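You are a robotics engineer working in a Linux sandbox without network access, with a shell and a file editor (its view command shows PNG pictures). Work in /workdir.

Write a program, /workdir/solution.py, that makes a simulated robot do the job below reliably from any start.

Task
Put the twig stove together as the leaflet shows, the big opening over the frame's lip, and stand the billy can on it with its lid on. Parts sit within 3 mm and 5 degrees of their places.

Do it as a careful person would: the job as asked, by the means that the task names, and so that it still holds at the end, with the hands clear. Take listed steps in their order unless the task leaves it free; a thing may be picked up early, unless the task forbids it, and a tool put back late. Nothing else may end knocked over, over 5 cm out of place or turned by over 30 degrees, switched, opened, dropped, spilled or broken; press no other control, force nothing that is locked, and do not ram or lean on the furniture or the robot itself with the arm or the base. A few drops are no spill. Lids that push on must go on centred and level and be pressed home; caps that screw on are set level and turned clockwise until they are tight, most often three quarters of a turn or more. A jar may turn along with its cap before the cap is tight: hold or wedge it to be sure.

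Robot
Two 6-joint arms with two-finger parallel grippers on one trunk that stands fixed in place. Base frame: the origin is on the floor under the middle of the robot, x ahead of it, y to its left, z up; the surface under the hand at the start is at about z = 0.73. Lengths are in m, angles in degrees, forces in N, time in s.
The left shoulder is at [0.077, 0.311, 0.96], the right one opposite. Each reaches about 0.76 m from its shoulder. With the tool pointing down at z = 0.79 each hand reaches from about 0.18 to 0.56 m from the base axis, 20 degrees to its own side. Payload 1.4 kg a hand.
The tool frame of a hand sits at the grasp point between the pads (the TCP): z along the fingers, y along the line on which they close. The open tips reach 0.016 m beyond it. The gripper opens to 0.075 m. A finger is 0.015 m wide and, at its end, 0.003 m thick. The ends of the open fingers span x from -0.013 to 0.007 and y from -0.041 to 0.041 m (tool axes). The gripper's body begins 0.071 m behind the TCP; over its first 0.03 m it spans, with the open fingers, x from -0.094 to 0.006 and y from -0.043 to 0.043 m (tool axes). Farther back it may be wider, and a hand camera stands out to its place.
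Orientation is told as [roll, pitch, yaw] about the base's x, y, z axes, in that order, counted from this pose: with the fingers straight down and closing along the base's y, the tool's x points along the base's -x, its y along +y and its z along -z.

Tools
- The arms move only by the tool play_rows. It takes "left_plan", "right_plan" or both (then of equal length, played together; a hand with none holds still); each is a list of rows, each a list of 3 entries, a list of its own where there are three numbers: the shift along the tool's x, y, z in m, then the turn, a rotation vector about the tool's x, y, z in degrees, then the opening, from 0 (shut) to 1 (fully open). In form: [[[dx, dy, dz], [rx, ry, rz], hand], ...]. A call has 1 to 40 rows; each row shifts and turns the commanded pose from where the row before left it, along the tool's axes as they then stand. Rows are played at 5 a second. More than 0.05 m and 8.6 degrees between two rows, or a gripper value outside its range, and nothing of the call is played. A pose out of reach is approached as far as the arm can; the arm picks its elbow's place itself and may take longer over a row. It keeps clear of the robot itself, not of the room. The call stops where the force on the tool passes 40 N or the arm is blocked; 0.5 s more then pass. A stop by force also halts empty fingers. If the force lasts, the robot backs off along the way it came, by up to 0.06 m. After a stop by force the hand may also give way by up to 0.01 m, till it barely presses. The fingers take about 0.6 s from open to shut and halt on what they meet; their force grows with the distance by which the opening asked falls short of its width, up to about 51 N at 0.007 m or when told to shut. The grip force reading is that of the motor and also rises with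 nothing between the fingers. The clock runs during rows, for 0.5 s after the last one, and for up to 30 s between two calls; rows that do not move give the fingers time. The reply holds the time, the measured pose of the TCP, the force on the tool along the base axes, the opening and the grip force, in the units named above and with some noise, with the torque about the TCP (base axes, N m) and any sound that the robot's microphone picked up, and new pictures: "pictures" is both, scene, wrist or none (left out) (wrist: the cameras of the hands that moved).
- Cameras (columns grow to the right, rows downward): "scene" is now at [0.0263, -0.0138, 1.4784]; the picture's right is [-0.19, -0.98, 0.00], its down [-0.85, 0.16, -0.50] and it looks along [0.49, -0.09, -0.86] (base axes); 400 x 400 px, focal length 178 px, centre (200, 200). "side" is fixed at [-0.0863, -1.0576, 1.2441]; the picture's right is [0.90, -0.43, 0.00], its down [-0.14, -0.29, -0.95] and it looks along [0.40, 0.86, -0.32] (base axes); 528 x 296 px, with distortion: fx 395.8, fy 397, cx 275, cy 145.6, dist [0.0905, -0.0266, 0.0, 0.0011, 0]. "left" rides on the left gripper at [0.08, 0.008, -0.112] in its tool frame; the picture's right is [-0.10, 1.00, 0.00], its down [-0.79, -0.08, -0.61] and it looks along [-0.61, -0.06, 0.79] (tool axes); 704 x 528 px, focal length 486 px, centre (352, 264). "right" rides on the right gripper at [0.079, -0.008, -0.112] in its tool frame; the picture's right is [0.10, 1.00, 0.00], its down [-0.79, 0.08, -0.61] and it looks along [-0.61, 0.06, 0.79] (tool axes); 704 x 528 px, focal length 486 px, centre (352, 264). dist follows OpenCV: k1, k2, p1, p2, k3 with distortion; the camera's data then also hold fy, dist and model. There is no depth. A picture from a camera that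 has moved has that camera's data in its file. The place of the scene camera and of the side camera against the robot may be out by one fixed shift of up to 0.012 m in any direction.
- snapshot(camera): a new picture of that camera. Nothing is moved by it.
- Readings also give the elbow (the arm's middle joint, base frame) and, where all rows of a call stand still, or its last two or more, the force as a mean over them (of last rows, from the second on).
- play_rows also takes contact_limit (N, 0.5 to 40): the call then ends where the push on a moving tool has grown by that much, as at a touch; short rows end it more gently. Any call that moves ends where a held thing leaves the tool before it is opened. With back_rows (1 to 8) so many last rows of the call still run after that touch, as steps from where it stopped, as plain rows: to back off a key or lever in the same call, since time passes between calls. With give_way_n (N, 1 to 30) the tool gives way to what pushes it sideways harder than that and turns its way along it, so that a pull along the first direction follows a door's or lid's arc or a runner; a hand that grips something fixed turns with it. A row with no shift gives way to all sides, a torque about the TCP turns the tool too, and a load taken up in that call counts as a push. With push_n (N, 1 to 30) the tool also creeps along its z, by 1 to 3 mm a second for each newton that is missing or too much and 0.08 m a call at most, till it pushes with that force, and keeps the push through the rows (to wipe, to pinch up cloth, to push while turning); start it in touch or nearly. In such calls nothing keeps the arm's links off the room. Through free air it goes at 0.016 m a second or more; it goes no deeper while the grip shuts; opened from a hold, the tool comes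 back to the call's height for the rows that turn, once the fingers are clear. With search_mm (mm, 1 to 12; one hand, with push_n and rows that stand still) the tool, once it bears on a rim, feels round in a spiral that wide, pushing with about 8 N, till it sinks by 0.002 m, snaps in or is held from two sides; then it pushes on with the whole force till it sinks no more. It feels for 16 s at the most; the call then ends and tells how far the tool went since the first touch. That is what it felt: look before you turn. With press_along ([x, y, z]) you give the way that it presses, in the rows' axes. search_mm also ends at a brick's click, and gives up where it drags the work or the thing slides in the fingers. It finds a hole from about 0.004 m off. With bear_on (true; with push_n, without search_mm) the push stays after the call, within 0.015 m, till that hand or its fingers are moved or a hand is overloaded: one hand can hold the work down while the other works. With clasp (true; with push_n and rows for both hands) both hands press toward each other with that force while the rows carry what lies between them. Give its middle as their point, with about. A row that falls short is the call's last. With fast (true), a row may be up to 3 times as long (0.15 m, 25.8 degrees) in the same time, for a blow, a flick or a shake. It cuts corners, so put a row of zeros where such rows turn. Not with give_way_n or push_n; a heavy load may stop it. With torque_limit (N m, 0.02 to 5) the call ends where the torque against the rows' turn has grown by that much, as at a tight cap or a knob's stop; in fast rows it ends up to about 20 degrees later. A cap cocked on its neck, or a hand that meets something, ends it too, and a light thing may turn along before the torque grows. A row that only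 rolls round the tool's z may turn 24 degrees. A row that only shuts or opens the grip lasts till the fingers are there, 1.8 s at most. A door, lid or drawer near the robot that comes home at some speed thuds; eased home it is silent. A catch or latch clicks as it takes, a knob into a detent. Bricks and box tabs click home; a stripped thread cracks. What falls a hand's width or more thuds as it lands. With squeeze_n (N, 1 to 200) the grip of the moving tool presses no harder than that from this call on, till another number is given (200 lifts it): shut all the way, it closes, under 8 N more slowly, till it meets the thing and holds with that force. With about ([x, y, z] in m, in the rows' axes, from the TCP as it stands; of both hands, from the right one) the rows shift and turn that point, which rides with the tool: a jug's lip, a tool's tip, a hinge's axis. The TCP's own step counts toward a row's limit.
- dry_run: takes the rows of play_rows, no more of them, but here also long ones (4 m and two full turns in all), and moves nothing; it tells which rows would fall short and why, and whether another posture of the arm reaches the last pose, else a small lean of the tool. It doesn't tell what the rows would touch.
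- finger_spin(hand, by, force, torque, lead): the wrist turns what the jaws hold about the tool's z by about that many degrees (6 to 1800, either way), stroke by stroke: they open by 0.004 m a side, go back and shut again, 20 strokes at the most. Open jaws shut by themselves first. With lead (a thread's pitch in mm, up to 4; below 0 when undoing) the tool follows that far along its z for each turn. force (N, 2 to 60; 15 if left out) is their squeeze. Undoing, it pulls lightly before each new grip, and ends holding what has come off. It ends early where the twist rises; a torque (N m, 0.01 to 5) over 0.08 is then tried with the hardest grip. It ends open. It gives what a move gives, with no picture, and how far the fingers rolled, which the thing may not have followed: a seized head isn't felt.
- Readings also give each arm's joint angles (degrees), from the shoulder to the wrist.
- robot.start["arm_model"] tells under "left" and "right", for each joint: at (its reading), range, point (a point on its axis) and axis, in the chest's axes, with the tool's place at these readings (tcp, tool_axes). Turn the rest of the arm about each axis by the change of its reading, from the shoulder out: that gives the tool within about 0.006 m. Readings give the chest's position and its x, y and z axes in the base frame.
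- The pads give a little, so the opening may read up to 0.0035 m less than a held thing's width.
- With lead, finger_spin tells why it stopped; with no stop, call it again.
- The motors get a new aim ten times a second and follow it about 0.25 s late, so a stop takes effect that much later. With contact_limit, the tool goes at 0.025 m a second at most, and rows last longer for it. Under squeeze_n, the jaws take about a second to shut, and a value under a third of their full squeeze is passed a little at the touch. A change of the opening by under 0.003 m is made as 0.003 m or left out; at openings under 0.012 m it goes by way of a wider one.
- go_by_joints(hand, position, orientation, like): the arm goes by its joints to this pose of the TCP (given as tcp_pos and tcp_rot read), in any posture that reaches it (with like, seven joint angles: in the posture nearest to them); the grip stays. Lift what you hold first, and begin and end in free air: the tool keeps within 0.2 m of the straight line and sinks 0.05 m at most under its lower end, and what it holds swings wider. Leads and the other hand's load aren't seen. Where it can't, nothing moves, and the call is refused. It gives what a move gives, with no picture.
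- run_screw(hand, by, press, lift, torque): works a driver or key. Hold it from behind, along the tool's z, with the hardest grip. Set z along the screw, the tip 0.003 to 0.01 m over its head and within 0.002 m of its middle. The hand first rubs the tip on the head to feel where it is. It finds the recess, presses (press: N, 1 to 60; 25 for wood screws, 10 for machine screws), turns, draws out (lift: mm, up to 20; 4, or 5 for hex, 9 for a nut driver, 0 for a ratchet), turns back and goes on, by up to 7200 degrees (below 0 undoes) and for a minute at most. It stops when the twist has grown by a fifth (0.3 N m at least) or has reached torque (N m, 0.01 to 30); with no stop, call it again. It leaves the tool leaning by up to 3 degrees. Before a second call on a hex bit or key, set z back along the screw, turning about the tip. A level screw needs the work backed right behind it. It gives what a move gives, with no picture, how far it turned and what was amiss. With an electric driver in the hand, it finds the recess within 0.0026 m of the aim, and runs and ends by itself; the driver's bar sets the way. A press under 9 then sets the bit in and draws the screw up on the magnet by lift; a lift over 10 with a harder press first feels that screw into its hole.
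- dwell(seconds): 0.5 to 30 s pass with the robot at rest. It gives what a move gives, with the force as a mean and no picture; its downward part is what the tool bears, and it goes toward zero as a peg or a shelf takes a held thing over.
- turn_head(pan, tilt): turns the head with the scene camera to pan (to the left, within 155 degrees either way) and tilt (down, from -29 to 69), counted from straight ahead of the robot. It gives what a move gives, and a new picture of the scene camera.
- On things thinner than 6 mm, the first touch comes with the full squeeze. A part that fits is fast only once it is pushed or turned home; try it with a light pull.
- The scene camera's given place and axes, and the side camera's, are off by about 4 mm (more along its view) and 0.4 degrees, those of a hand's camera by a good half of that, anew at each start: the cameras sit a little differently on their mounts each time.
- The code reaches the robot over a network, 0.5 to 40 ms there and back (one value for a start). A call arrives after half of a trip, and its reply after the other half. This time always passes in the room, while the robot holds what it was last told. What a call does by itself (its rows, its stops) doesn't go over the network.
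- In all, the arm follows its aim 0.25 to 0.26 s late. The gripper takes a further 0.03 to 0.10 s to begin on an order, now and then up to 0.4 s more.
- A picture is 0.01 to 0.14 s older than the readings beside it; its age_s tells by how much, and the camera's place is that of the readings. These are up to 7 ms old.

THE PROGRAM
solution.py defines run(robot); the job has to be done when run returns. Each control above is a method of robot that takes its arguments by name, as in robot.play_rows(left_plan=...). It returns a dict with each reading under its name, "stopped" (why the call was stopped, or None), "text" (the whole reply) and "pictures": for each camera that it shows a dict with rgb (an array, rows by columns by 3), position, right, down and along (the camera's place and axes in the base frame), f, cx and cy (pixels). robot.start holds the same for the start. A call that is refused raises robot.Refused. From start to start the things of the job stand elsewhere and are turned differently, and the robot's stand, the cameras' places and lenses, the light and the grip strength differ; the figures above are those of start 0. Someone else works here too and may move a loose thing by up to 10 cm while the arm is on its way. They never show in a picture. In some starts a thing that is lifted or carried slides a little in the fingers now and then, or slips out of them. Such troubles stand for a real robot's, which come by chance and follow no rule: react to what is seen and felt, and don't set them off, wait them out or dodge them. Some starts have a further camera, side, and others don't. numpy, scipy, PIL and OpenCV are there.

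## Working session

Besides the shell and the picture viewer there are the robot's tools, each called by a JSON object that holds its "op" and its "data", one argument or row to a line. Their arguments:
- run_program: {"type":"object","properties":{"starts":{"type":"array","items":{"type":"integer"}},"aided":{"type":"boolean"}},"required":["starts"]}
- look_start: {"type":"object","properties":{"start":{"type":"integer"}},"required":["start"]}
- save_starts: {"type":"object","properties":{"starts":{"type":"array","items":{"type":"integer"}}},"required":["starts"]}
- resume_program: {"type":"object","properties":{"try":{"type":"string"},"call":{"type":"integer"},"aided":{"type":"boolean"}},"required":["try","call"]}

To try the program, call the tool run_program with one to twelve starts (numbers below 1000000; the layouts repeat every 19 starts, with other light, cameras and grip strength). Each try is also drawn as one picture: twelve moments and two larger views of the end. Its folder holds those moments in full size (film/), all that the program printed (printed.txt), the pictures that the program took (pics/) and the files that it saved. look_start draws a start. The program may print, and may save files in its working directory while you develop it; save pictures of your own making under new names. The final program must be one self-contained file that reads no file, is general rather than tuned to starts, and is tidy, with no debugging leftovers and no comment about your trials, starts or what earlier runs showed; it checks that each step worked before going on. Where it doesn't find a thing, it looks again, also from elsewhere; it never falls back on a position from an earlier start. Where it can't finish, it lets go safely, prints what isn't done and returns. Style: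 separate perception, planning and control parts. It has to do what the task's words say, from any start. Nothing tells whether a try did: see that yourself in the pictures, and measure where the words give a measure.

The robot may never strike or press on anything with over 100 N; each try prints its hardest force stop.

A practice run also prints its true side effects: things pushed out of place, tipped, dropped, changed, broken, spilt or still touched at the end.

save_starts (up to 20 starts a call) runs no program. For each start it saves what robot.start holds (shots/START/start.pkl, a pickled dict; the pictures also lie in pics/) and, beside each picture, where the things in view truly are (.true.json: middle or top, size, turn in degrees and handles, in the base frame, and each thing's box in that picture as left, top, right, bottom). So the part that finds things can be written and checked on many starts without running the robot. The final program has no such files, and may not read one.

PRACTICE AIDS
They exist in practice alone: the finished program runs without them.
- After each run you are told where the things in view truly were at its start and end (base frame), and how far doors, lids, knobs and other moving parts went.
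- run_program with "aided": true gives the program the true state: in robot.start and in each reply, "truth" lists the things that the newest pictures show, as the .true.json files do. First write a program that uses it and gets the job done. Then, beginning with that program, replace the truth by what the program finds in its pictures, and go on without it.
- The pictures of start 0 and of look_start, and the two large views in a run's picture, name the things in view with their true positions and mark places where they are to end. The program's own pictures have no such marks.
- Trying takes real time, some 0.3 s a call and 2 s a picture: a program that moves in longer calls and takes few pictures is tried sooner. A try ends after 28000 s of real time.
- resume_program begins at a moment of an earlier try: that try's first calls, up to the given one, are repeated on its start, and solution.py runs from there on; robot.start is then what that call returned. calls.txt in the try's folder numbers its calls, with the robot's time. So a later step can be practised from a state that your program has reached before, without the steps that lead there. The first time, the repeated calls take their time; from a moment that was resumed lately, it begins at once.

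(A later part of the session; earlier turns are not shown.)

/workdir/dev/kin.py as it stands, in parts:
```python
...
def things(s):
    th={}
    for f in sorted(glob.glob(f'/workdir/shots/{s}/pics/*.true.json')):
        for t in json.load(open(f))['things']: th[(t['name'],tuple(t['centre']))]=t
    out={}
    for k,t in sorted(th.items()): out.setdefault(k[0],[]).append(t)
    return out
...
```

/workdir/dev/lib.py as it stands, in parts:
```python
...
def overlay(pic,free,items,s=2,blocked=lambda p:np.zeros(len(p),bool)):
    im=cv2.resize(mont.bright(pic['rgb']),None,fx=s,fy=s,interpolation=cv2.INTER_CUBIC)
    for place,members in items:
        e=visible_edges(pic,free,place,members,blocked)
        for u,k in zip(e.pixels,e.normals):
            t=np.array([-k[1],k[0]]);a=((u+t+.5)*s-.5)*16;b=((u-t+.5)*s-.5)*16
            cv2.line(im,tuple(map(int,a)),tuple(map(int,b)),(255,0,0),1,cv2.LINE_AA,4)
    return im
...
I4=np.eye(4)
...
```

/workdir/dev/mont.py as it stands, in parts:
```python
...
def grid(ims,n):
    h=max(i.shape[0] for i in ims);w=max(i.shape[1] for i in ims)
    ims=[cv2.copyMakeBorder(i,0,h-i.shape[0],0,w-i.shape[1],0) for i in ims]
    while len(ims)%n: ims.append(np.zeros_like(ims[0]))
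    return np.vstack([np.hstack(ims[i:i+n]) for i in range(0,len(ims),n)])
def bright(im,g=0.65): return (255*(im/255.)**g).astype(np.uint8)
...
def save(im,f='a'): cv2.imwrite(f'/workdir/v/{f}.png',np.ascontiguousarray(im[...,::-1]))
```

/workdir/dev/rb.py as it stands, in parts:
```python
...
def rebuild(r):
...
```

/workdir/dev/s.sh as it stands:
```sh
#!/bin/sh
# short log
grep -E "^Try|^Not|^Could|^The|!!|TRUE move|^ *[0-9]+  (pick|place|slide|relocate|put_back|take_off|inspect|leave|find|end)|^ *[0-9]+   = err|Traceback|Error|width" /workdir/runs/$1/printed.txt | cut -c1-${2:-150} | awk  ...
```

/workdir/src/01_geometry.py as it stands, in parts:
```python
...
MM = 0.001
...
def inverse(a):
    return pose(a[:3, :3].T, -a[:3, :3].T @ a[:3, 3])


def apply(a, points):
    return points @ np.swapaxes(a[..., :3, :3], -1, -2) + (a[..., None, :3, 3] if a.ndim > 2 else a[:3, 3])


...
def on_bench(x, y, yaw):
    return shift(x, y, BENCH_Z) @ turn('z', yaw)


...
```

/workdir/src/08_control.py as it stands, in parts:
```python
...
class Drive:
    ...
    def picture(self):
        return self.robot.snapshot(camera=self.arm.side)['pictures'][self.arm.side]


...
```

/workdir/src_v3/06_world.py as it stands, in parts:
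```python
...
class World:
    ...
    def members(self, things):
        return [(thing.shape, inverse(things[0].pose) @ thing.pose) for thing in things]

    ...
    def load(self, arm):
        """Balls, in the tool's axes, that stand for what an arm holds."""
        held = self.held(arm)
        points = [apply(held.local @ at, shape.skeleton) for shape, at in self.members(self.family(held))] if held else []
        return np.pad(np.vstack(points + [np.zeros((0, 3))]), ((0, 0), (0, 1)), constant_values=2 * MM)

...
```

```bash
cd /workdir; dev/s.sh 020_start6 130 | head -90; cat /tmp/d1.txt
```

```text
   6  find frame
  29  find lid
  33  find billy can
  57  find plate holder
  88  find bar rest
 111  find grate
 143  slide plate holder by left/vent plate m13 d[-13.5 -12.6] r-8
 168    width 2.1
 171   TRUE move of plate holder [-1. -8.  0.] -134.0
 177   TRUE move of plate holder [-1. -6.  0.] -137.0
 184  relocate plate holder 
 232  slide frame by right/frame m16 d[-28.   0.] r-24
 254    width 13.8
 260   TRUE move of stove frame [-22.   1.   0.] -104.0
 265   TRUE move of stove frame [-3.  2.  0.] -105.0
 270  relocate frame 
 292  pick right grate tilt28
 310    width 6.6
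 315  place right grate  at[ 0.  0. 12.]
 411   = err [-0.  -0.1  0.8] [-0.1  0.  -0.1] TRUE [-0.2 -0.7  0.2] yaw 0 tilt 0 
 412  pick left vent plate tilt28
 429    width 2.1
 435  place left vent plate  at[-52.   0.  12.]
 534   = err [-0.5 -0.2  0.1] [-0.   0.1  0. ] TRUE [20.5 93.9 -6. ] yaw 58 tilt 5 
 534  pick right vent plate tilt43
 557    width 2.1
 562   TRUE move of plate holder [-5. -4.  0.] -136.0
 565  place right vent plate  at[ 0. 52. 12.]
 653   = err [-0.5  0.2  0.1] [ 0.2 -0.1  0.1] TRUE [-0.8 -0.6  0. ] yaw 0 tilt 0 
 653  pick left vent plate tilt43
 674    width 2.1
 681  place left vent plate  at[52. -0. 12.]
 763   = err [ 0.5 -0.1  0. ] [-0.2 -0.   0.1] TRUE [ 0.1 -0.1  0. ] yaw 0 tilt 0 
 763  pick left feed plate tilt43
 782    width 2.1
 790  place left feed plate  at[  0. -52.  12.]
 894   = err [ 0.7 -0.2  0.2] [-0.2 -0.1  0. ] TRUE [-51.5  52.3   0. ] yaw 90 tilt 0 
 894  pick right pot bar tilt36
 910    width 1.5
 916  place right pot bar  at[  0.  24. 104.]
 942   = err [-0.5  0.9 48.6] [ 0.4 -1.  -0.3] TRUE [-0.3  0.5 48. ] yaw 0 tilt 1 
Trying again: the pot bar does not go down.
1036  place right pot bar  at[  0.  24. 104.]
1056   = err [-3.3  3.  47. ] [ 0.1  0.8 -0.6] TRUE [-3.7  1.7 47. ] yaw -1 tilt 1 
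Trying again: the pot bar does not go down.
1145  place right pot bar  at[  0.  24. 104.]
1175   = err [-1.3  0.8 45.7] [-0.1  0.2 -0.1] TRUE [-1.  -0.7 46. ] yaw -1 tilt 0 
Trying again: the pot bar does not go down.
1275  place right pot bar  at[  0.  24. 104.]
1303   = err [-2.   1.7 49. ] [-0.1  0.9 -0.2] TRUE [-1.2  0.3 49. ] yaw -1 tilt 1 
Trying again: the pot bar does not go down.
1378  place right pot bar  at[  0.  24. 104.]
1407   = err [-3.7  2.1 49.7] [ 0.   1.2 -0.5] TRUE [-2.7  1.9 49. ] yaw 0 tilt 2 
Trying again: the pot bar does not go down.
1494  place right pot bar  at[  0.  24. 104.]
1523   = err [-1.6  0.4 49.6] [ 0.5  0.3 -0.4] TRUE [-1.  -0.7 49. ] yaw -1 tilt 1 
Trying again: the pot bar does not go down.
1636  place right pot bar  at[  0.  24. 104.]
1671   = err [-0.2  1.8 51.3] [-0.2 -0.5 -0.1] TRUE [-0.3  0.5 51. ] yaw 0 tilt 0 
Trying again: the pot bar does not go down.
1749  place right pot bar  at[  0.  24. 104.]
1767   = err [-1.9  2.3 48.6] [-0.   0.5 -0.1] TRUE [-1.5  1.2 48. ] yaw 0 tilt 1 
Trying again: the pot bar does not go down.
1842  place right pot bar  at[  0.  24. 104.]
1864   = err [-4.7  2.6 49.3] [ 0.4  1.4 -0.3] TRUE [-4.7  1.4 49. ] yaw -1 tilt 2 
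Trying again: the pot bar does not go down.
1948  place right pot bar  at[  0.  24. 104.]
1965   = err [-2.6  0.7 51.1] [-0.2  0.7 -0.3] TRUE [-2.5  1.  51. ] yaw -1 tilt 1 
Trying again: the pot bar does not go down.
2056  place right pot bar  at[  0.  24. 104.]
2070   = err [-3.3  2.3 44.3] [ 0.3  1.3 -0.1] TRUE [-2.7  1.9 44. ] yaw -1 tilt 2 
Trying again: the pot bar does not go down.
2144  place right pot bar  at[  0.  24. 104.]
2160   = err [-1.9  0.4 51.4] [-0.3  0.6 -0.3] TRUE [-2.2 -0.  51. ] yaw 0 tilt 1 
Trying again: the pot bar does not go down.
2235  place right pot bar  at[  0.  24. 104.]
2251   = err [-1.5  0.6 48.4] [-1.   0.7 -0. ] TRUE [-1.2  0.3 48. ] yaw 0 tilt 1 
Trying again: the pot bar does not go down.
2340  place right pot bar  at[  0.  24. 104.]
2369   = err [-2.3  4.1 44.4] [ 0.4  1.1 -0.1] TRUE [-2.3  4.1 44. ] yaw -1 tilt 2 
Trying again: the pot bar does not go down.
2479  place right pot bar  at[  0.  24. 104.]
2511   = err [-1.   1.1 50. ] [-0.7  0.3 -0.1] TRUE [-1.2  0.3 50. ] yaw 0 tilt 1 
Trying again: the pot bar does not go down.
2612  leave
Could not tidy up: the pot bar does not go down.
Not done; not in place: pot bar, pot bar, billy can, lid.
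2707  end
0 [frame r d75 r-12] gR20 <frame to [ 0.56 -0.07]> [frame l d120 r0]/16 vL36/16 vL20/16 vL43/16 fL20/16 pL28/16 pL20/16 bR20/16 lR28/16 DONE 18s
1 <frame to [ 0.58 -0.09]> [frame r d70 r36] gR28/16 vL36/14 vR36/16 vR28/16 fR28/16 pL36/16 pR28/16 [billy can r d40 r-30] bR36/16 lR36/16 DONE 16s
2 [plate holder l d34 r9] <frame to [ 0.6  -0.02]> [frame r d109 r0] gL28/16 vL43/15 vL43/16 vL43/16 fL20/16 pL36/16 pL20/16 [billy can r d0 r60] bR36/16 lL43/16 DONE 19s
3 [frame l d20 r12] <billy can to [ 0.48 -0.15]> gL28/16 vL50/16 vL50/13 vL20/16 fL20/16 pL36/16 pL20/16 [billy can r d57 r-60] bL36/16 lR43/13 DONE 51s
4 [plate holder l d34 r18] gL10 <frame to [0.53 0.04]> [frame r d70 r-0]/16 vL10/16 vL28/16 vL10/16 fL28/16 pL20/16 pL10/16 bR36/16 lL28/16 DONE 100s
5 <grate to [ 0.44 -0.14]> [plate holder l d36 r18] [frame r d94 r-24] gR36/16 vL20/16 vL43/16 vL43/16 fL43/13 pL36/16 pL20/14 [billy can r d40 r-60] bR43/16 lR43/16 DONE 60s
6 [plate holder l d17 r-9] <frame to [ 0.54 -0.1 ]> [frame r d0 r-36] gR28/16 vL43/16 vR43/16 vR43/16 fR43/16 pR28/16 pR20/16 bR28/16 lR28/16 DONE 53s
7 <grate to [ 0.43 -0.14]> [frame l d44 r24] gR36/10 vL28/15 vR50/16 vL28/12 fR43/16 pR28/16 pR28/16 bR28/16 lR36/16 DONE 18s
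8 <frame to [0.5  0.06]> gL20/16 vL50/13 vL20/16 vL28/15 fL20/16 pL28/15 pL10/16 [billy can r d0 r60] bR36/16 lL36/16 DONE 29s
9 gL28 <lid to [ 0.4  -0.27]>/15 vL56/16 vL56/16 vL56/9 fL28/16 pL43/13 pL28/16 bR36/16 lR36/16 DONE 9s
10 [frame l d14 r24] <frame to [ 0.54 -0.06]> gL36/14 vL50/16 vR43/16 vL43/10 fR36/16 pR28/16 pR20/13 bR50/16 lR36/16 DONE 33s
11 [frame r d14 r-12] <frame to [ 0.52 -0.08]> [frame r d28 r0] gR20/16 vL36/13 vR43/13 vL50/6 fR28/16 pR28/16 pR10/16 bR20/16 lR28/16 DONE 48s
12 <frame to [0.54 0.02]> [frame l d85 r-12] gR20/16 vL36/14 vL20/16 vL36/16 fL20/16 pL28/16 pL20/16 bR20/16 lR28/16 DONE 13s
13 <frame to [ 0.55 -0.15]> [frame r d31 r-12] gR20/16 vR36/16 vR36/16 vR36/15 fR36/16 pR28/16 pR10/16 bR28/16 lR28/16 DONE 19s
14 <grate to [ 0.37 -0.11]> [plate holder l d34 r18] [frame r d50 r12] gR20/16 vL36/16 vL20/16 vL43/16 fL20/16 pL28/16 pR28/16 bR28/16 lR36/16 DONE 23s
15 [frame r d44 r12] <grate to [ 0.52 -0.25]> gR36/8 [frame r d70 r12] [frame r d70 r-24] [frame r d56 r-36] vL36/14 vR56/16 vL56/16 fL36/16 pR20/16 pL43/16 bR36/16 lR20/16 DONE 251s
16 <frame to [0.63 0.04]> [plate holder l d12 r18] [frame l d20 r-24] [frame r d14 r-72] [frame r d44 r-72] gR36/12 [frame l d14 r-0] vL28/16 vL56/11 vL36/16 fL50/13 pL43/16 pL36/16 [billy can r d40 r-60] bR50/16 lR50/16 DONE 76s
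17 <frame to [ 0.46 -0.02]> gR20/16 vR36/16 vL20/16 vL36/10 fL20/16 pL20/16 pL50/16 bR20/16 lR28/16 DONE 8s
18 [plate holder l d27 r-9] <frame to [0.52 0.02]> [frame l d71 r48] gL28/16 vL20/16 vL43/14 vL36/16 fL36/13 pL28/16 pL20/16 bR43/16 lL43/16 DONE 44s
100 <grate to [ 0.34 -0.2 ]> [frame l d107 r-12] gR20/16 vL28/16 vL10/16 vL28/16 fL10/16 pL20/16 pR20/16 bR28/16 lR28/16 DONE 29s
101 <frame to [ 0.49 -0.11]> [plate holder l d34 r18] [frame r d84 r108] gR28/14 vL43/16 vL20/16 vL36/16 fL50/16 pR28/16 pR20/16 bR20/16 lR28/16 DONE 29s
102 <billy can to [ 0.45 -0.07]> gL20/16 vL43/14 vL10/16 vL28/16 fL10/15 pL28/16 pL10/16 bL20/16 lL28/16 DONE 5s
103 <grate to [ 0.4 -0.2]> [frame r d70 r60] gR20/16 vL36/16 vR43/16 vL50/14 fL36/16 pL28/16 pL36/16 bR20/14 lR28/16 DONE 28s
104 [plate holder l d36 r18] gR28 <lid to [ 0.43 -0.38]>/16 [frame r d98 r156] [frame r d20 r12] [frame r d20 r-12] [frame r d14 r-0] vL36/16 vL43/16 vL56/12 fL56/5 pL50/16 pR20/16 bR20/16 lR20/16 DONE 96s
105 [plate holder l d27 r18] <frame to [ 0.5  -0.07]> [frame r d28 r36] [frame r d14 r48] gR0/13 vL43/16 vL56/12 vL43/16 fR28/16 pR10/16 pR10/16 bR43/16 lR20/16 DONE 49s
106 [frame l d56 r-0] <frame to [0.58 0.12]> [frame l d56 r-0] gL20/16 vL36/14 vL20/16 vL28/14 fL20/16 pL28/16 pL10/16 bL20/16 lL36/16 DONE 95s
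107 <billy can to [ 0.46 -0.18]> [frame l d20 r0] gL20/16 vL36/16 vL36/14 vL20/16 fL20/16 pL28/16 pL20/16 bL36/16 lL36/16 DONE 19s
108 [plate holder l d27 r0] gL20 <frame to [ 0.45 -0.  ]>/16 vL28/16 vL43/14 vL36/16 fL20/16 pL28/16 pL10/16 bR20/16 lL28/16 DONE 11s
109 [plate holder l d34 r-9] [frame l d31 r-36] gR36/13 vL43/16 vR50/16 vL50/16 fR36/16 pR43/16 pR36/16 bR36/16 lR36/16 DONE 36s
110 <grate to [ 0.43 -0.18]> [frame r d79 r-72] gR20/16 vL20/16 vR28/16 vL20/16 fL36/16 pL28/16 pR20/15 bR28/16 lR28/16 DONE 28s
111 <lid to [ 0.43 -0.25]> [frame r d146 r24] gL20/16 vL28/16 vL8/13 vL50/15 fL10/16 pL28/16 pL20/16 bR20/16 lR28/16 DONE 15s
112 <lid to [ 0.39 -0.26]> [frame r d89 r108] [frame l d85 r72] gL20/16 vL28/16 vL20/14 vL36/16 fL50/10 pL43/16 pL20/16 [billy can r d80 r90] bR43/16 lL43/16 DONE 52s
113 <grate to [ 0.38 -0.2 ]> [frame r d31 r12] gR36/16 vL50/14 vR43/16 vR43/16 fL36/16 pL43/16 pL36/16 bR43/16 lL43/16 DONE 14s
114 <frame to [0.48 0.05]> [plate holder l d27 r-18] [frame l d14 r12] gL20/16 vL36/16 vL10/16 vL28/16 fL10/16 pL20/16 pL10/16 [billy can r d0 r30] bR28/16 lR36/16 DONE 16s
115 gL28/16 <frame to [0.5 0.1]> vL36/16 vL10/16 vL28/16 fL10/16 pL20/16 pL10/16 bR50/16 lL43/16 DONE 5s
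116 [frame r d94 r-0] gR28 <frame to [ 0.49 -0.07]>/16 vL50/16 vL36/16 vR43/16 fL28/16 pL43/16 pR8/16 bR20/16 lR28/16 DONE 17s
117 [frame l d141 r-12] gR20 <frame to [ 0.45 -0.05]>/16 vL43/16 vL20/16 vL43/14 fL20/16 pR20/16 pL20/16 bR20/16 lR20/16 DONE 18s
118 [plate holder l d12 r18] <frame to [ 0.54 -0.01]> gR36/16 vL56/12 vL28/14 vL56/13 fL28/14 pL43/16 pL43/11 [billy can r d0 r60] bR36/16 lR43/16 DONE 7s
119 <grate to [ 0.4  -0.04]> [frame l d56 r-0] gL10/16 vL20/16 vL10/16 vL10/16 fL36/15 pL10/16 pL20/16 bR43/16 lL36/16 DONE 31s
120 [plate holder l d17 r-9] [frame r d63 r-24] <frame to [ 0.55 -0.11]> [frame r d59 r-0] gR20/16 vL36/16 vR56/16 vR43/15 fR20/16 pR43/16 pR20/16 bR50/16 lR28/16 DONE 22s
121 [plate holder l d34 r-0] <lid to [ 0.46 -0.3 ]> [frame r d20 r-36] gL36/13 vL43/12 vR50/15 vL50/16 fR43/16 pR43/16 pR36/16 bR56/16 lR43/16 DONE 15s
122 [frame l d58 r12] <billy can to [ 0.56 -0.09]> gL20/16 vL43/13 vL20/16 vL36/16 fL20/16 pL28/16 pL20/16 bR43/16 lL43/16 DONE 12s
123 [frame r d89 r60] <frame to [ 0.52 -0.05]> gR28/16 vL36/10 vR43/16 vR36/16 fR28/16 pL36/16 pR20/16 bR28/16 lR36/16 DONE 14s
124 gL20/16 <lid to [ 0.41 -0.22]> vL20/16 vL28/14 vL20/16 fL43/16 pL28/16 pL20/16 bR28/16 lR36/16 DONE 6s
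125 [frame l d75 r120] gL20/16 vL36/12 vL20/15 vL20/16 fL56/14 pL20/16 pR50/16 bR43/16 lL43/16 DONE 22s
126 [frame l d40 r-132] gL20/15 vL28/16 vL43/9 vL28/16 fR50/16 pR36/16 pL36/8 [billy can r d0 r-30] bR43/16 lR36/16 DONE 26s
127 [frame l d141 r0] gR20/16 vL28/16 vL10/16 vL28/15 fL10/16 pL20/16 pL10/16 bR28/16 lR28/16 DONE 33s
128 [plate holder l d12 r18] <grate to [ 0.43 -0.07]> [frame r d31 r-12] [grate r d57 r0] [frame r d71 r0] gR28/16 vL43/15 vL20/16 vL50/16 fL20/16 pL36/16 pL28/16 [billy can r d0 r-30] bR43/16 lR36/16 DONE 52s
129 [plate holder l d36 r18] <frame to [ 0.57 -0.12]> [frame r d158 r-12] gR20/16 vL36/16 vL36/14 vL36/16 fL20/16 pL28/16 pR10/16 bR20/16 lR28/16 DONE 21s
130 [plate holder l d34 r18] <frame to [0.53 0.01]> gL36/16 vL56/12 vL36/16 vL43/13 fL28/16 pL43/16 pL28/16 bR36/16 lR43/16 DONE 8s
```

```bash
cd /workdir; awk '$1<35 || ($1>=232 && $1<=295)' runs/020_start6/printed.txt | cut -c1-170 | head -50; cat dev/z1.py dev/mont.py | head -60
```

```text
   6  find frame
  23   #1 r search frame:0.90n911 d28.2,75.7
  23   #1 r mark_turn frame:0.96n85 (0.1)
  29   #2 r mark_turn frame:0.91n35 (-0.3)
  29  find lid
  33   #3 r search lid:0.97n159 d11.9,0.2
  33   #3 r lid:0.97n159 d11.9,0.2 | lid:0.97n160 d0.1,0.1
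  33  find billy can
 232  slide frame by right/frame m16 d[-28.   0.] r-24
 232   grasp right frame tilt10
 232    hover right tilt10 66.0 533.3
 245    #12 r frame:0.94n752 d1.5,0.1 | can:0.94n128 d1.0,0.1 | holder*:0.58/0.57n366 d0.2,0.0
 246    settle 1 moves -> 0.4
 249    #13 r frame:0.91n713 d0.4,0.1 | can:0.90n127 d0.4,0.1 | holder*:0.57/0.58n348 d0.2,0.0
 252    settle 2 moves -> 0.5
 254    width 13.8
 260   TRUE move of stove frame [-22.   1.   0.] -104.0
 265   TRUE move of stove frame [-3.  2.  0.] -105.0
 265   dragged [1.7 1.6 1.9] [ 1.3  0.2 -0.7]
 270  relocate frame 
 290   #14 r frame:0.90n791 d3.4,0.6 | holder*:0.81n184 d1.1,0.0 | rest*:0.87n127 d0.6,0.1
 292  pick right grate tilt28
 292   grasp right grate tilt28
 292    hover right tilt28 30.0 373.3
"""z1.py RUN n:name ... zoomed refit overlays"""
from rb import *
L,M=mont.load(sys.argv[1]);R={r['n']:r for r in L if 'n' in r};ims=[]
for a in sys.argv[2:]:
    n,key=a.split(':');r=R[int(n)];W,arm,ph=rebuild(r);cam=arm.camera.pose
    c=[t for t in W.things if key in t.name]
    t=min(c,key=lambda t:min(np.linalg.norm(apply(t.pose,cen(t)+(0,0,.03))-x[:3,3]) for x in r['tools']))
    bl=W.screen(arm,cam,[t]);f=ph.match([(t.shape,np.eye(4))],[inverse(cam)@t.pose],spread(2.5,2),bl)
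    e=visible_edges(ph.picture,ph.free,f.pose,[(t.shape,I4)],bl);lo=np.maximum(e.pixels.min(0)-12,0);hi=e.pixels.max(0)+12;s=800/max(hi-lo)
    im=overlay(ph.picture,ph.free,[(f.pose,[(t.shape,I4)])],s,bl)[int(lo[1]*s):int(hi[1]*s),int(lo[0]*s):int(hi[0]*s)];ims.append(np.ascontiguousarray(im));print(a,f.share,f.count)
mont.save(mont.grid(ims,2))
import pickle,sys,cv2,numpy as np
def load(run): return pickle.load(open(f'/workdir/runs/{run}/log.pkl','rb'))
def grid(ims,n):
    h=max(i.shape[0] for i in ims);w=max(i.shape[1] for i in ims)
    ims=[cv2.copyMakeBorder(i,0,h-i.shape[0],0,w-i.shape[1],0) for i in ims]
    while len(ims)%n: ims.append(np.zeros_like(ims[0]))
    return np.vstack([np.hstack(ims[i:i+n]) for i in range(0,len(ims),n)])
def bright(im,g=0.65): return (255*(im/255.)**g).astype(np.uint8)
def pics(L,key=''):
    out=[]
    for tag,r in L:
        if tag.startswith(key):
            for c,p in r['pictures'].items(): out.append((tag,c,p,r))
    return out
def save(im,f='a'): cv2.imwrite(f'/workdir/v/{f}.png',np.ascontiguousarray(im[...,::-1]))
```

```bash
cd /workdir; awk '($1>=57 && $1<=232) || ($1>=412 && $1<=470)' runs/020_start6/printed.txt | cut -c1-190 | head -40; for r in runs/020_start* runs/019*; do echo $r $(grep -h "search holder" $r/printed.txt | cut -c6-); done; cd dev; cat > q1.py <<'E'
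from rb import *
L,M=mont.load(sys.argv[1]);R={r['n']:r for r in L if 'n' in r};ims=[]
for n in sys.argv[2:]:
    r=R[int(n)];W,arm,ph=rebuild(r);cam=arm.camera.pose
    ims.append(overlay(ph.picture,ph.free,[(inverse(cam)@t.pose,[(t.shape,I4)]) for t in W.things if not t.lost][:0],1))
mont.save(mont.grid(ims,2))
E
```

```text
  57   #5 r mark_turn can:0.86n63 (0.1)
  57  find plate holder
  78   #6 l search holder:0.68n922 d27.6,50.4
  88   #6 l holder:0.68n922 d27.6,50.4 | holder*:0.68n922 d1.0,0.2 | holder:0.87n245 d2.6,1.7 | plate:0.77n130 d1.7,1.7 | plate:0.72n134 d0.5,3.3 | plate:0.75n154 d0.9,3.7 | plate:0.57/0.54n
  88  find bar rest
 106   #7 r search rest:0.92n393 d13.7,102.8
 111   #7 r rest:0.92n393 d13.7,102.8 | rest*:0.93n393 d0.4,0.1 | rest:0.98n151 d0.5,0.2 | bar:0.92n131 d0.3,0.9 | bar:0.97n111 d0.0,0.0 | frame:0.87n464 d6.5,0.4 | holder*:0.74n68 d3.0,0.3
 111  find grate
 123   #8 r search grate:0.94n899 d10.4,66.5
 127   #8 r grate:0.94n899 d10.4,66.5 | grate:0.94n899 d0.1,0.1 | frame:0.70n77 d4.5,0.4 | lid:0.90n40 d4.1,0.2 | can:0.80n172 d0.6,0.4 | rest*:0.93n272 d0.1,0.0
 143  slide plate holder by left/vent plate m13 d[-13.5 -12.6] r-8
 143   grasp left vent plate tilt0
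 143    hover left tilt1 34.0 320.0
 154    #9 l holder*:0.41/0.47n848 (-169.2) | holder:0.93n90 d12.3,1.1 | plate:0.72n200 d0.0,0.0 | frame:0.70n42 d1.5,0.0
 158    settle 4 moves -> 0.6
 163    #10 l holder*:0.43/0.39n849 (-158.1) | holder:0.93n113 d3.1,0.3 | plate:0.50n205 d0.0,0.0
 164    settle 1 moves -> 1.1
 168    width 2.1
 171   TRUE move of plate holder [-1. -8.  0.] -134.0
 177   TRUE move of plate holder [-1. -6.  0.] -137.0
 177   dragged [2.5 0.2 1.3] [ 0.1 -1.3 -0.8]
 184  relocate plate holder 
 197   #11 r holder*:0.44/0.47n991 (-173.4) | holder:0.90n183 d8.5,1.3 | frame:0.88n307 d3.8,0.3
 232  slide frame by right/frame m16 d[-28.   0.] r-24
 232   grasp right frame tilt10
 232    hover right tilt10 66.0 533.3
 412  pick left vent plate tilt28
 412   grasp left vent plate tilt28
 412    hover left tilt28 34.0 320.0
 422    #26 l holder*:0.42/0.42n618 (-118.2) | holder:0.91n48 d5.4,0.3 | plate:0.63n162 d0.0,0.0
 423    settle 1 moves -> 0.8
 425    #27 l holder*:0.35/0.37n607 (-154.7) | holder:0.97n48 d1.8,0.2 | plate:0.53n174 d0.0,0.0
 426    settle 2 moves -> 1.1
 429    width 2.1
 434   #28 l plate:0.48n125 d0.0,0.0 | holder*:0.52/0.36n370 d3.1,0.4
 435  place left vent plate  at[-52.   0.  12.]
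 435   hover left tilt28 100.0 0.0
 461   #29 l frame*:0.86n304 d3.5,0.3 | frame:0.86n287 d0.9,0.1 | plate:0.81n127 d0.0,0.0 | can:0.73n80 d0.6,0.1 | holder*:0.51/0.70n67 d1.5,0.1
 468   #30 r frame*:0.85n1154 d2.4,0.3 | frame:0.89n689 d0.8,0.2 | plate:0.66n262 d2.8,0.6 | holder*:0.61/0.63n437 d1.7,0.2 | rest*:0.97n88 d0.2,0.0
 468   = err [ -3.7   1.1 119.3] [ 0.  -0.1  0.7] TRUE [20.5 93.9 -6. ] yaw 58 tilt 5 
runs/020_start15 #6 l search holder:0.84n937 d6.4,74.2
runs/020_start16 #6 l search holder:0.85n928 d16.9,82.8
runs/020_start3 #7 l search holder:0.90n917 d24.9,100.3
runs/020_start4 #6 l search holder:0.90n829 d20.3,81.6
runs/020_start5 #6 l search holder:0.56n918 d12.9,78.5
runs/020_start6 #6 l search holder:0.68n922 d27.6,50.4
runs/020_start7 #6 l search holder:0.90n764 d20.5,82.9
runs/020_start9 #6 l search holder:0.89n798 d7.9,81.5
runs/019_start0 #6 r search holder:0.78n800 d8.4,72.5
runs/019_start1 #7 l search holder:0.80n939 d11.8,107.7
runs/019_start15 #6 l search holder:0.83n932 d22.0,75.9
runs/019_start2 #6 l search holder:0.84n901 d36.6,75.3
```

```bash
cd /workdir/dev; cat > q2.py <<'E'
from rb import *
import kin
for s in range(19):
    T=kin.things(s);h=T.get('plate holder');o=[]
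    P=T['feed plate']+T['vent plate']
    if not h: print(s,'no holder',[p['tilt'] for p in P]);continue
    H=on_bench(*h[0]['centre'][:2],P[0]['yaw'])
    print(s,[(apply(inverse(H),np.array(p['centre']))[:2]/MM).round(1).tolist()+[p.get('tilt')] for p in P])
ims=[]
for run,n in(('020_start6',6),('020_start5',6)):
    L,M=mont.load(run);R={r['n']:r for r in L if 'n' in r};r=R[n];W,arm,ph=rebuild(r);cam=arm.camera.pose
    ims.append(mont.bright(ph.picture['rgb']));ims.append(overlay(ph.picture,ph.free,[(inverse(cam)@W.things[3].pose,W.members([W.things[3]]+W.things[6:10]))],1))
mont.save(mont.grid(ims,2))
E
OMP_NUM_THREADS=1 python3 q2.py; grep -A3 "search holder" ../runs/020_start5/printed.txt | cut -c1-330
```

```text
0 no holder [2, 2, 2, 2]
1 no holder [2, 2, 2, 2]
2 [[0.3, -77.4, 2], [0.3, -27.9, 2], [0.5, 22.6, 2], [0.4, 72.0, 2]]
3 no holder [2, 2, 2, 2]
4 [[-0.4, -77.1, 2], [0.2, -27.5, 2], [-0.1, 22.4, 2], [0.5, 72.0, 2]]
5 no holder [2, 2, 2, 2]
6 no holder [2, 2, 2, 2]
7 no holder [2, 2, 2, 2]
8 [[0.8, -77.3, 2], [0.1, -26.5, 2], [-0.5, 23.3, 2], [0.0, 73.3, 2]]
9 no holder [2, 2, 2, 2]
10 no holder [2, 2, 2, 2]
11 no holder [2, 2, 2, 2]
12 no holder [2, 2, 2, 2]
13 no holder [2, 2, 2, 2]
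14 no holder [2, 2, 2, 2]
15 no holder [2, 2, 2, 2]
16 no holder [2, 2, 2, 2]
17 no holder [2, 2, 2, 2]
18 no holder [2, 2, 2, 2]
  82   #6 l search holder:0.56n918 d12.9,78.5
  93   #6 l holder:0.56n918 d12.9,78.5 | holder*:0.56/0.56n918 d0.1,0.2 | holder:0.58/0.60n221 d0.2,0.1 | plate:0.68n136 d0.0,0.0 | plate:0.76n212 d0.4,0.1 | plate:0.89n149 d0.2,0.1 | plate:0.27/0.32n199 (-68.1)
  93  find bar rest
 109   #7 l search rest:0.95n392 d11.1,85.6
```

View /workdir/v/a.png

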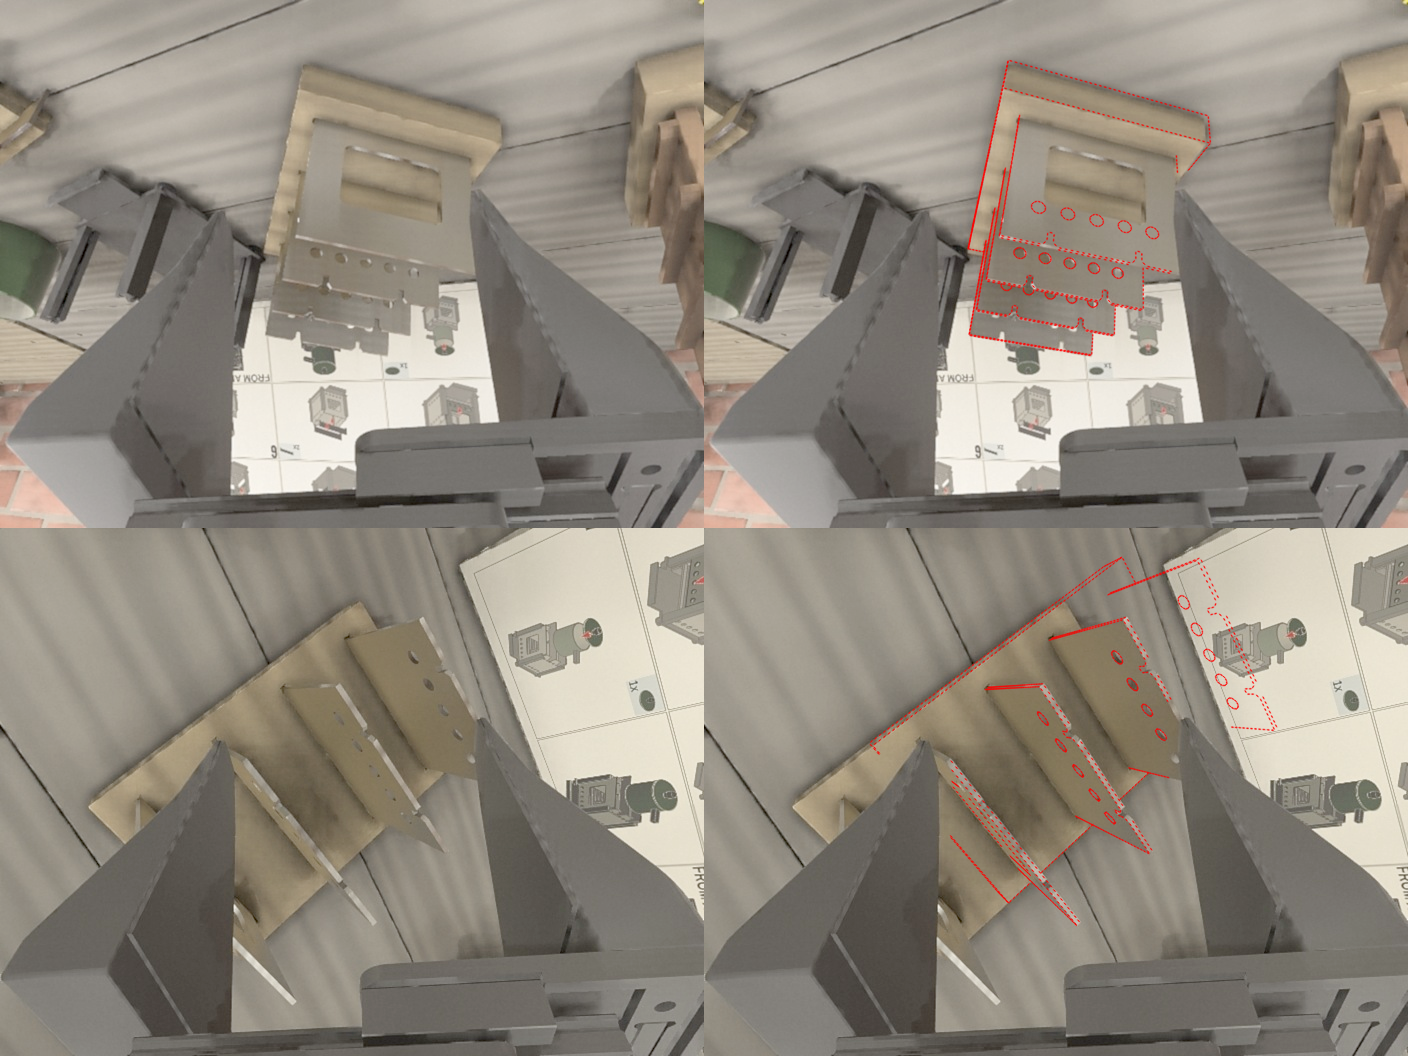

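```bash
cd /workdir; ls; wc -l src/*; cat build.sh; cat dev/hook.py; cat dev/s.sh; ls dev runs
```

```text
__pycache__
build.sh
dev
pics
runs
shots
solution.py
src
src_v1
src_v2
src_v3
start0
tab.py
v
   117 src/01_geometry.py
   114 src/02_kinematics.py
   191 src/03_shapes.py
   182 src/04_vision.py
    55 src/05_survey.py
   316 src/06_world.py
   508 src/07_plan.py
   232 src/08_control.py
   533 src/09_job.py
  2248 total
#!/bin/sh
cd /workdir; cat src/0*.py > solution.py; [ "$1" = final ] || cat dev/hook.py >> solution.py; python3 -c "import ast;ast.parse(open('solution.py').read())"


# ---- development hook (not part of the final program) ----
import pickle, time, traceback
np.set_printoptions(suppress=True, precision=1, linewidth=200)
LOG = []; T0 = time.time(); DEPTH = [0]; TRUTH = [None]; MOVES = []; NPIC = [0]
def say(*a): print('%4.0f' % (time.time() - T0), ' ' * DEPTH[0], *a, flush=True)
def show(x):
    if isinstance(x, Thing): return x.name
    if isinstance(x, Arm): return x.side
    if isinstance(x, Stroke): return f'{x.thing.name} by {x.arm.side}/{x.handle.name} m{x.merit:.0f} d{(x.goal - x.thing.pose)[:2, 3] / MM} r{yaw_of(inverse(x.thing.pose) @ x.goal):.0f}'
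    if isinstance(x, float): return '%.1f' % (x * 1000)
    if isinstance(x, np.ndarray) and x.shape == (4, 4): return 'tilt%.0f' % (180 - tilt_of(x)) if x[2, 2] < 0 else 'at%s' % (x[:3, 3] / MM).round()
    return ''
def traced(cls, name, after=None):
    f = getattr(cls, name)
    def g(self, *a, **k):
        say(name, *[show(x) for x in a]); DEPTH[0] += 1
        try:
            r = f(self, *a, **k)
            if after: after(self, r, *a)
            return r
        finally: DEPTH[0] -= 1
    setattr(cls, name, g)
def true_err(part, base, seat):
    names = {'frame': 'stove frame', 'grate': 'fire grate', 'lid': 'billy lid'}; off = {'frame': (0, -18, 50), 'billy can': (20.5, 0, 34), 'grate': (0, 0, 18.8), 'lid': (0, 0, 15), 'pot bar': (0, 0, 9)}
    def tp(t):
        c = [x for x in TRUTH[0] or [] if x['name'] == names.get(t.name, t.name)]
        if not c: return None
        x = min(c, key=lambda x: np.linalg.norm(x['centre'] - apply(t.pose, np.array(off.get(t.name, (0, 0, 50))) * MM)))
        return shift(*x['centre']) @ turn('z', x['yaw']) @ shift(*(-MM * np.array(off.get(t.name, (0, 0, 50))))), x['tilt']
    p, b = tp(part), tp(base)
    if p is None or b is None: return ''
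    l = inverse(b[0] @ seat) @ p[0]; return f'TRUE {l[:3, 3] / MM} yaw {(yaw_of(l) + 90) % 180 - 90:.0f} tilt {p[1]}'
def err(self, r, arm, part, base, seat, *a):
    e = seat_error(part, base, seat); say('= err', e[:3] / MM, e[3:] / DEG, true_err(part, base, seat), [x['tilt'] for x in TRUTH[0] or [] if x['name'] == 'pot bar'] if part.shape.rounds else '')
traced(Scout, 'find'); traced(Pilot, 'hover'); traced(Scout, 'relocate'); traced(Builder, 'put_back'); traced(Builder, 'take_off'); traced(Builder, 'leave')
traced(Builder, 'inspect', lambda s, r: [err(s, r, None, p, s.kit.step_of(p).base, q) for p, q in list(s.seats.items())])
_b = World.bed
def b(self, part, base, seat, play):
    r = _b(self, part, base, seat, play); say('bed', r, seat_error(part, base, seat)[:3] / MM); return r
World.bed = b
_sf = Drive.set_fingers
def sf(self, o):
    _sf(self, o)
    if not o: say('width %.1f' % (self.width / MM))
Drive.set_fingers = sf
for n in ('pick', 'slide', 'grasp'): traced(Fitter, n)
traced(Fitter, 'place', lambda s, r, arm, part, step, seat: err(s, r, arm, part, step.base, seat))
traced(Fitter, 'align'); traced(Fitter, 'seat')
_hs = Fitter.height_seen
def hs(self, part, base, seat):
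    r = _hs(self, part, base, seat); err(self, r, None, part, base, seat); return r
Fitter.height_seen = hs
_si = Sighting.__init__
def si(self, world, arm, picture):
    _si(self, world, arm, picture); NPIC[0] += 1
    self.rec = dict(n=NPIC[0], side=arm.side, openings=[a.opening for a in world.arms], pic={**picture, 'rgb': cv2.imencode('.jpg', picture['rgb'], [1, 93])[1]}, opening=arm.opening, mount=arm.mount, fits=[], truth=TRUTH[0], t=time.time() - T0); LOG.append(self.rec); keep(self)
def keep(self):
    w = self.world
    self.rec.update(cam=self.arm.camera.pose, poses=[(t.name, t.pose, t.root.lost) for t in w.things], joints=[a.joints for a in w.arms], errors=[a.errors for a in w.arms], tools=[a.tool.pose for a in w.arms])
Sighting.__init__ = si
_m = Photo.match; LAST = []
def m(self, members, guesses, cov, blocked):
    r = _m(self, members, guesses, cov, blocked); LAST.append(r); return r
Photo.match = m
def spied(name):
    f = getattr(Sighting, name)
    def g(self, x):
        LAST.clear(); t = x[0] if isinstance(x, list) else x; was = self._in_camera(t); r = f(self, x); keep(self)
        if LAST:
            d = motion_between(was, self._in_camera(t))
            self.rec['fits'].append(f"{t.name.split()[-1]}{'*' if isinstance(x, list) and len(x) > 1 else ''}:" + '/'.join('%.2f' % q.share for q in LAST) + f"n{LAST[0].count}" + (f' d{np.linalg.norm(d[:3]) / MM:.1f},{np.linalg.norm(d[3:]) / DEG:.1f}' if name != 'mark_turn' and r > 0 else f' ({r and round(float(r), 1)})'))
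            if name != 'follow': say('#%d' % self.rec['n'], self.arm.side[0], name, self.rec['fits'][-1])
        return r
    setattr(Sighting, name, g)
for n in ('follow', 'search', 'mark_turn'): spied(n)
_c = Sighting.check
def c(self, focus):
    r = _c(self, focus); say('#%d' % self.rec['n'], self.arm.side[0], ' | '.join(self.rec['fits'])); return r
Sighting.check = c
_s = Drive.settle
def s(self, goal, body, tol, tries=6):
    n = len(MOVES); r = _s(self, goal, body, tol, tries)
    if len(MOVES) > n: say('settle', len(MOVES) - n, 'moves -> %.1f' % (r / MM))
    return r
Drive.settle = s
_d = Drive.sink
def d(self, seat, body, low, stride, push):
    out = []; g = self.glide
    def gl(goal, b, touching=False): g(goal, b, touching); out.append('%.1f,%.1f,%.1f/%.1f' % (*((inverse(seat) @ b.pose)[:3, 3] / MM), (b.pose[2, 3] - goal[2, 3]) / MM))
    self.glide = gl; was = (inverse(seat) @ body.pose)[:3, 3] / MM
    try: return _d(self, seat, body, low, stride, push)
    finally: del self.glide; say('sink from', was, 'to %.0f:' % (low / MM), *out)
Drive.sink = d
_t = Drive._trim
def t_(self, wanted):
    _t(self, wanted)
    if not self.bias.any(): say('!! rebase', (wanted - self.arm.joints) / DEG)
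Drive._trim = t_
_dr = Drive.drag
def dr(self, goal, body):
    _dr(self, goal, body); m = motion_between(goal, body.pose); say('dragged', m[:3] / MM, m[3:] / DEG)
Drive.drag = dr
_f = Drive.follow
def f(self, path, pace, touching=False):
    b = dict(side=self.arm.side, q0=self.arm.read, c0=backward(self.arm.side, self.command)[0], aim=path[-1] - self.arm.error_at(path[-1]), n=len(path), touching=touching, lag=self.bias, held=bool(self.world.held(self.arm)))
    _f(self, path, pace, touching); MOVES.append(dict(b, q1=self.arm.read, c1=backward(self.arm.side, self.command)[0], pic=NPIC[0], reply=REPLY[0]))
Drive.follow = f
REPLY = [None]
class Spy:
    def __init__(self, robot): self.r = robot; self.start = robot.start; self.Refused = robot.Refused
    def __getattr__(self, n):
        def g(**k):
            r = getattr(self.r, n)(**k)
            if r.get('truth'):
                old = {x['name']: x['centre'] for x in TRUTH[0] or []}; TRUTH[0] = r['truth']
                for x in r['truth']:
                    if x['name'] in ('stove frame', 'plate holder', 'bar rest') and x['name'] in old and np.linalg.norm(np.subtract(old[x['name']], x['centre'])) > .0025: say('TRUE move of', x['name'], np.subtract(x['centre'], old[x['name']]) / MM, x['yaw'])
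            if n == 'play_rows': REPLY[0] = {a: b for a, b in r.items() if a not in ('pictures', 'truth', 'text')}
            if n == 'turn_head': LOG.append(dict(head=r['pictures']['scene']))
            if r.get('stopped'): say('TEXT', r['text'][:600].replace('\n', ' / '))
            if r.get('stopped') or 'sound' in r.get('text', '') or 'heard' in r.get('text', ''): say('!!', r.get('stopped'), [l for l in r['text'].split('\n') if 'sound' in l or 'heard' in l])
            return r
        return g
_run = run
def run(robot):
    try: _run(Spy(robot))
    except Exception: say(traceback.format_exc())
    finally: say('end'); pickle.dump((LOG, MOVES), open('log.pkl', 'wb'))

_adv = Builder.advance
def adv(self):
    try: _adv(self)
    finally: pickle.dump((LOG, MOVES), open('log.pkl', 'wb'))
Builder.advance = adv
#!/bin/sh
# short log
grep -E "^Try|^Not|^Could|^The|!!|TRUE move|^ *[0-9]+  (pick|place|slide|relocate|put_back|take_off|inspect|leave|find|end)|^ *[0-9]+   = err|Traceback|Error|width" /workdir/runs/$1/printed.txt | cut -c1-${2:-150} | awk '/= err/{l=$0;next} {if(l)print l; l=""; print}'
dev:
base0.py
bl.py
bt.py
c1.py
cal.py
dry.py
dv.py
e1.py
e2.py
e3.py
e4.py
e5.py
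e6.py
e7.py
ed.py
f1.py
fake.py
hook.py
id1.py
id1s.py
id2.py
id2s.py
kin.py
kin0.py
kin_inc.py
l1.py
lay.py
lib.py
look_inc.py
m1.py
m2.py
m3.py
m4.py
mods.py
mont.py
p1.py
p2.py
p3.py
p4.py
pt.py
q1.py
q2.py
rb.py
s.sh
show.py
t.py
t1.py
t2.py
t3.py
t4.py
t5.py
t6.py
t7.py
t8.py
u0.py
u1.py
u2.py
u3.py
u4.py
u5.py
u6.py
u7.py
vis0.py
w1.py
w2.py
w3.py
w4.py
w5.py
w6.py
w7.py
w8.py
w9.py
x1.py
z1.py
z2.py

runs:
002_start1
003_start0
004_start14
005_start14
006_start14
007_start14
008_start9
009_start19
009_start20
009_start21
009_start22
009_start23
009_start24
009_start25
009_start26
009_start27
009_start28
010_start29
010_start31
010_start32
010_start34
010_start35
010_start36
011_start8
012_start8
013_start8
014_start8
015_start8
016_start0
016_start1
016_start15
016_start2
017_start0
018_start0
018_start1
018_start2
019_start0
019_start1
019_start15
019_start2
020_start15
020_start16
020_start3
020_start4
020_start5
020_start6
020_start7
020_start9
```

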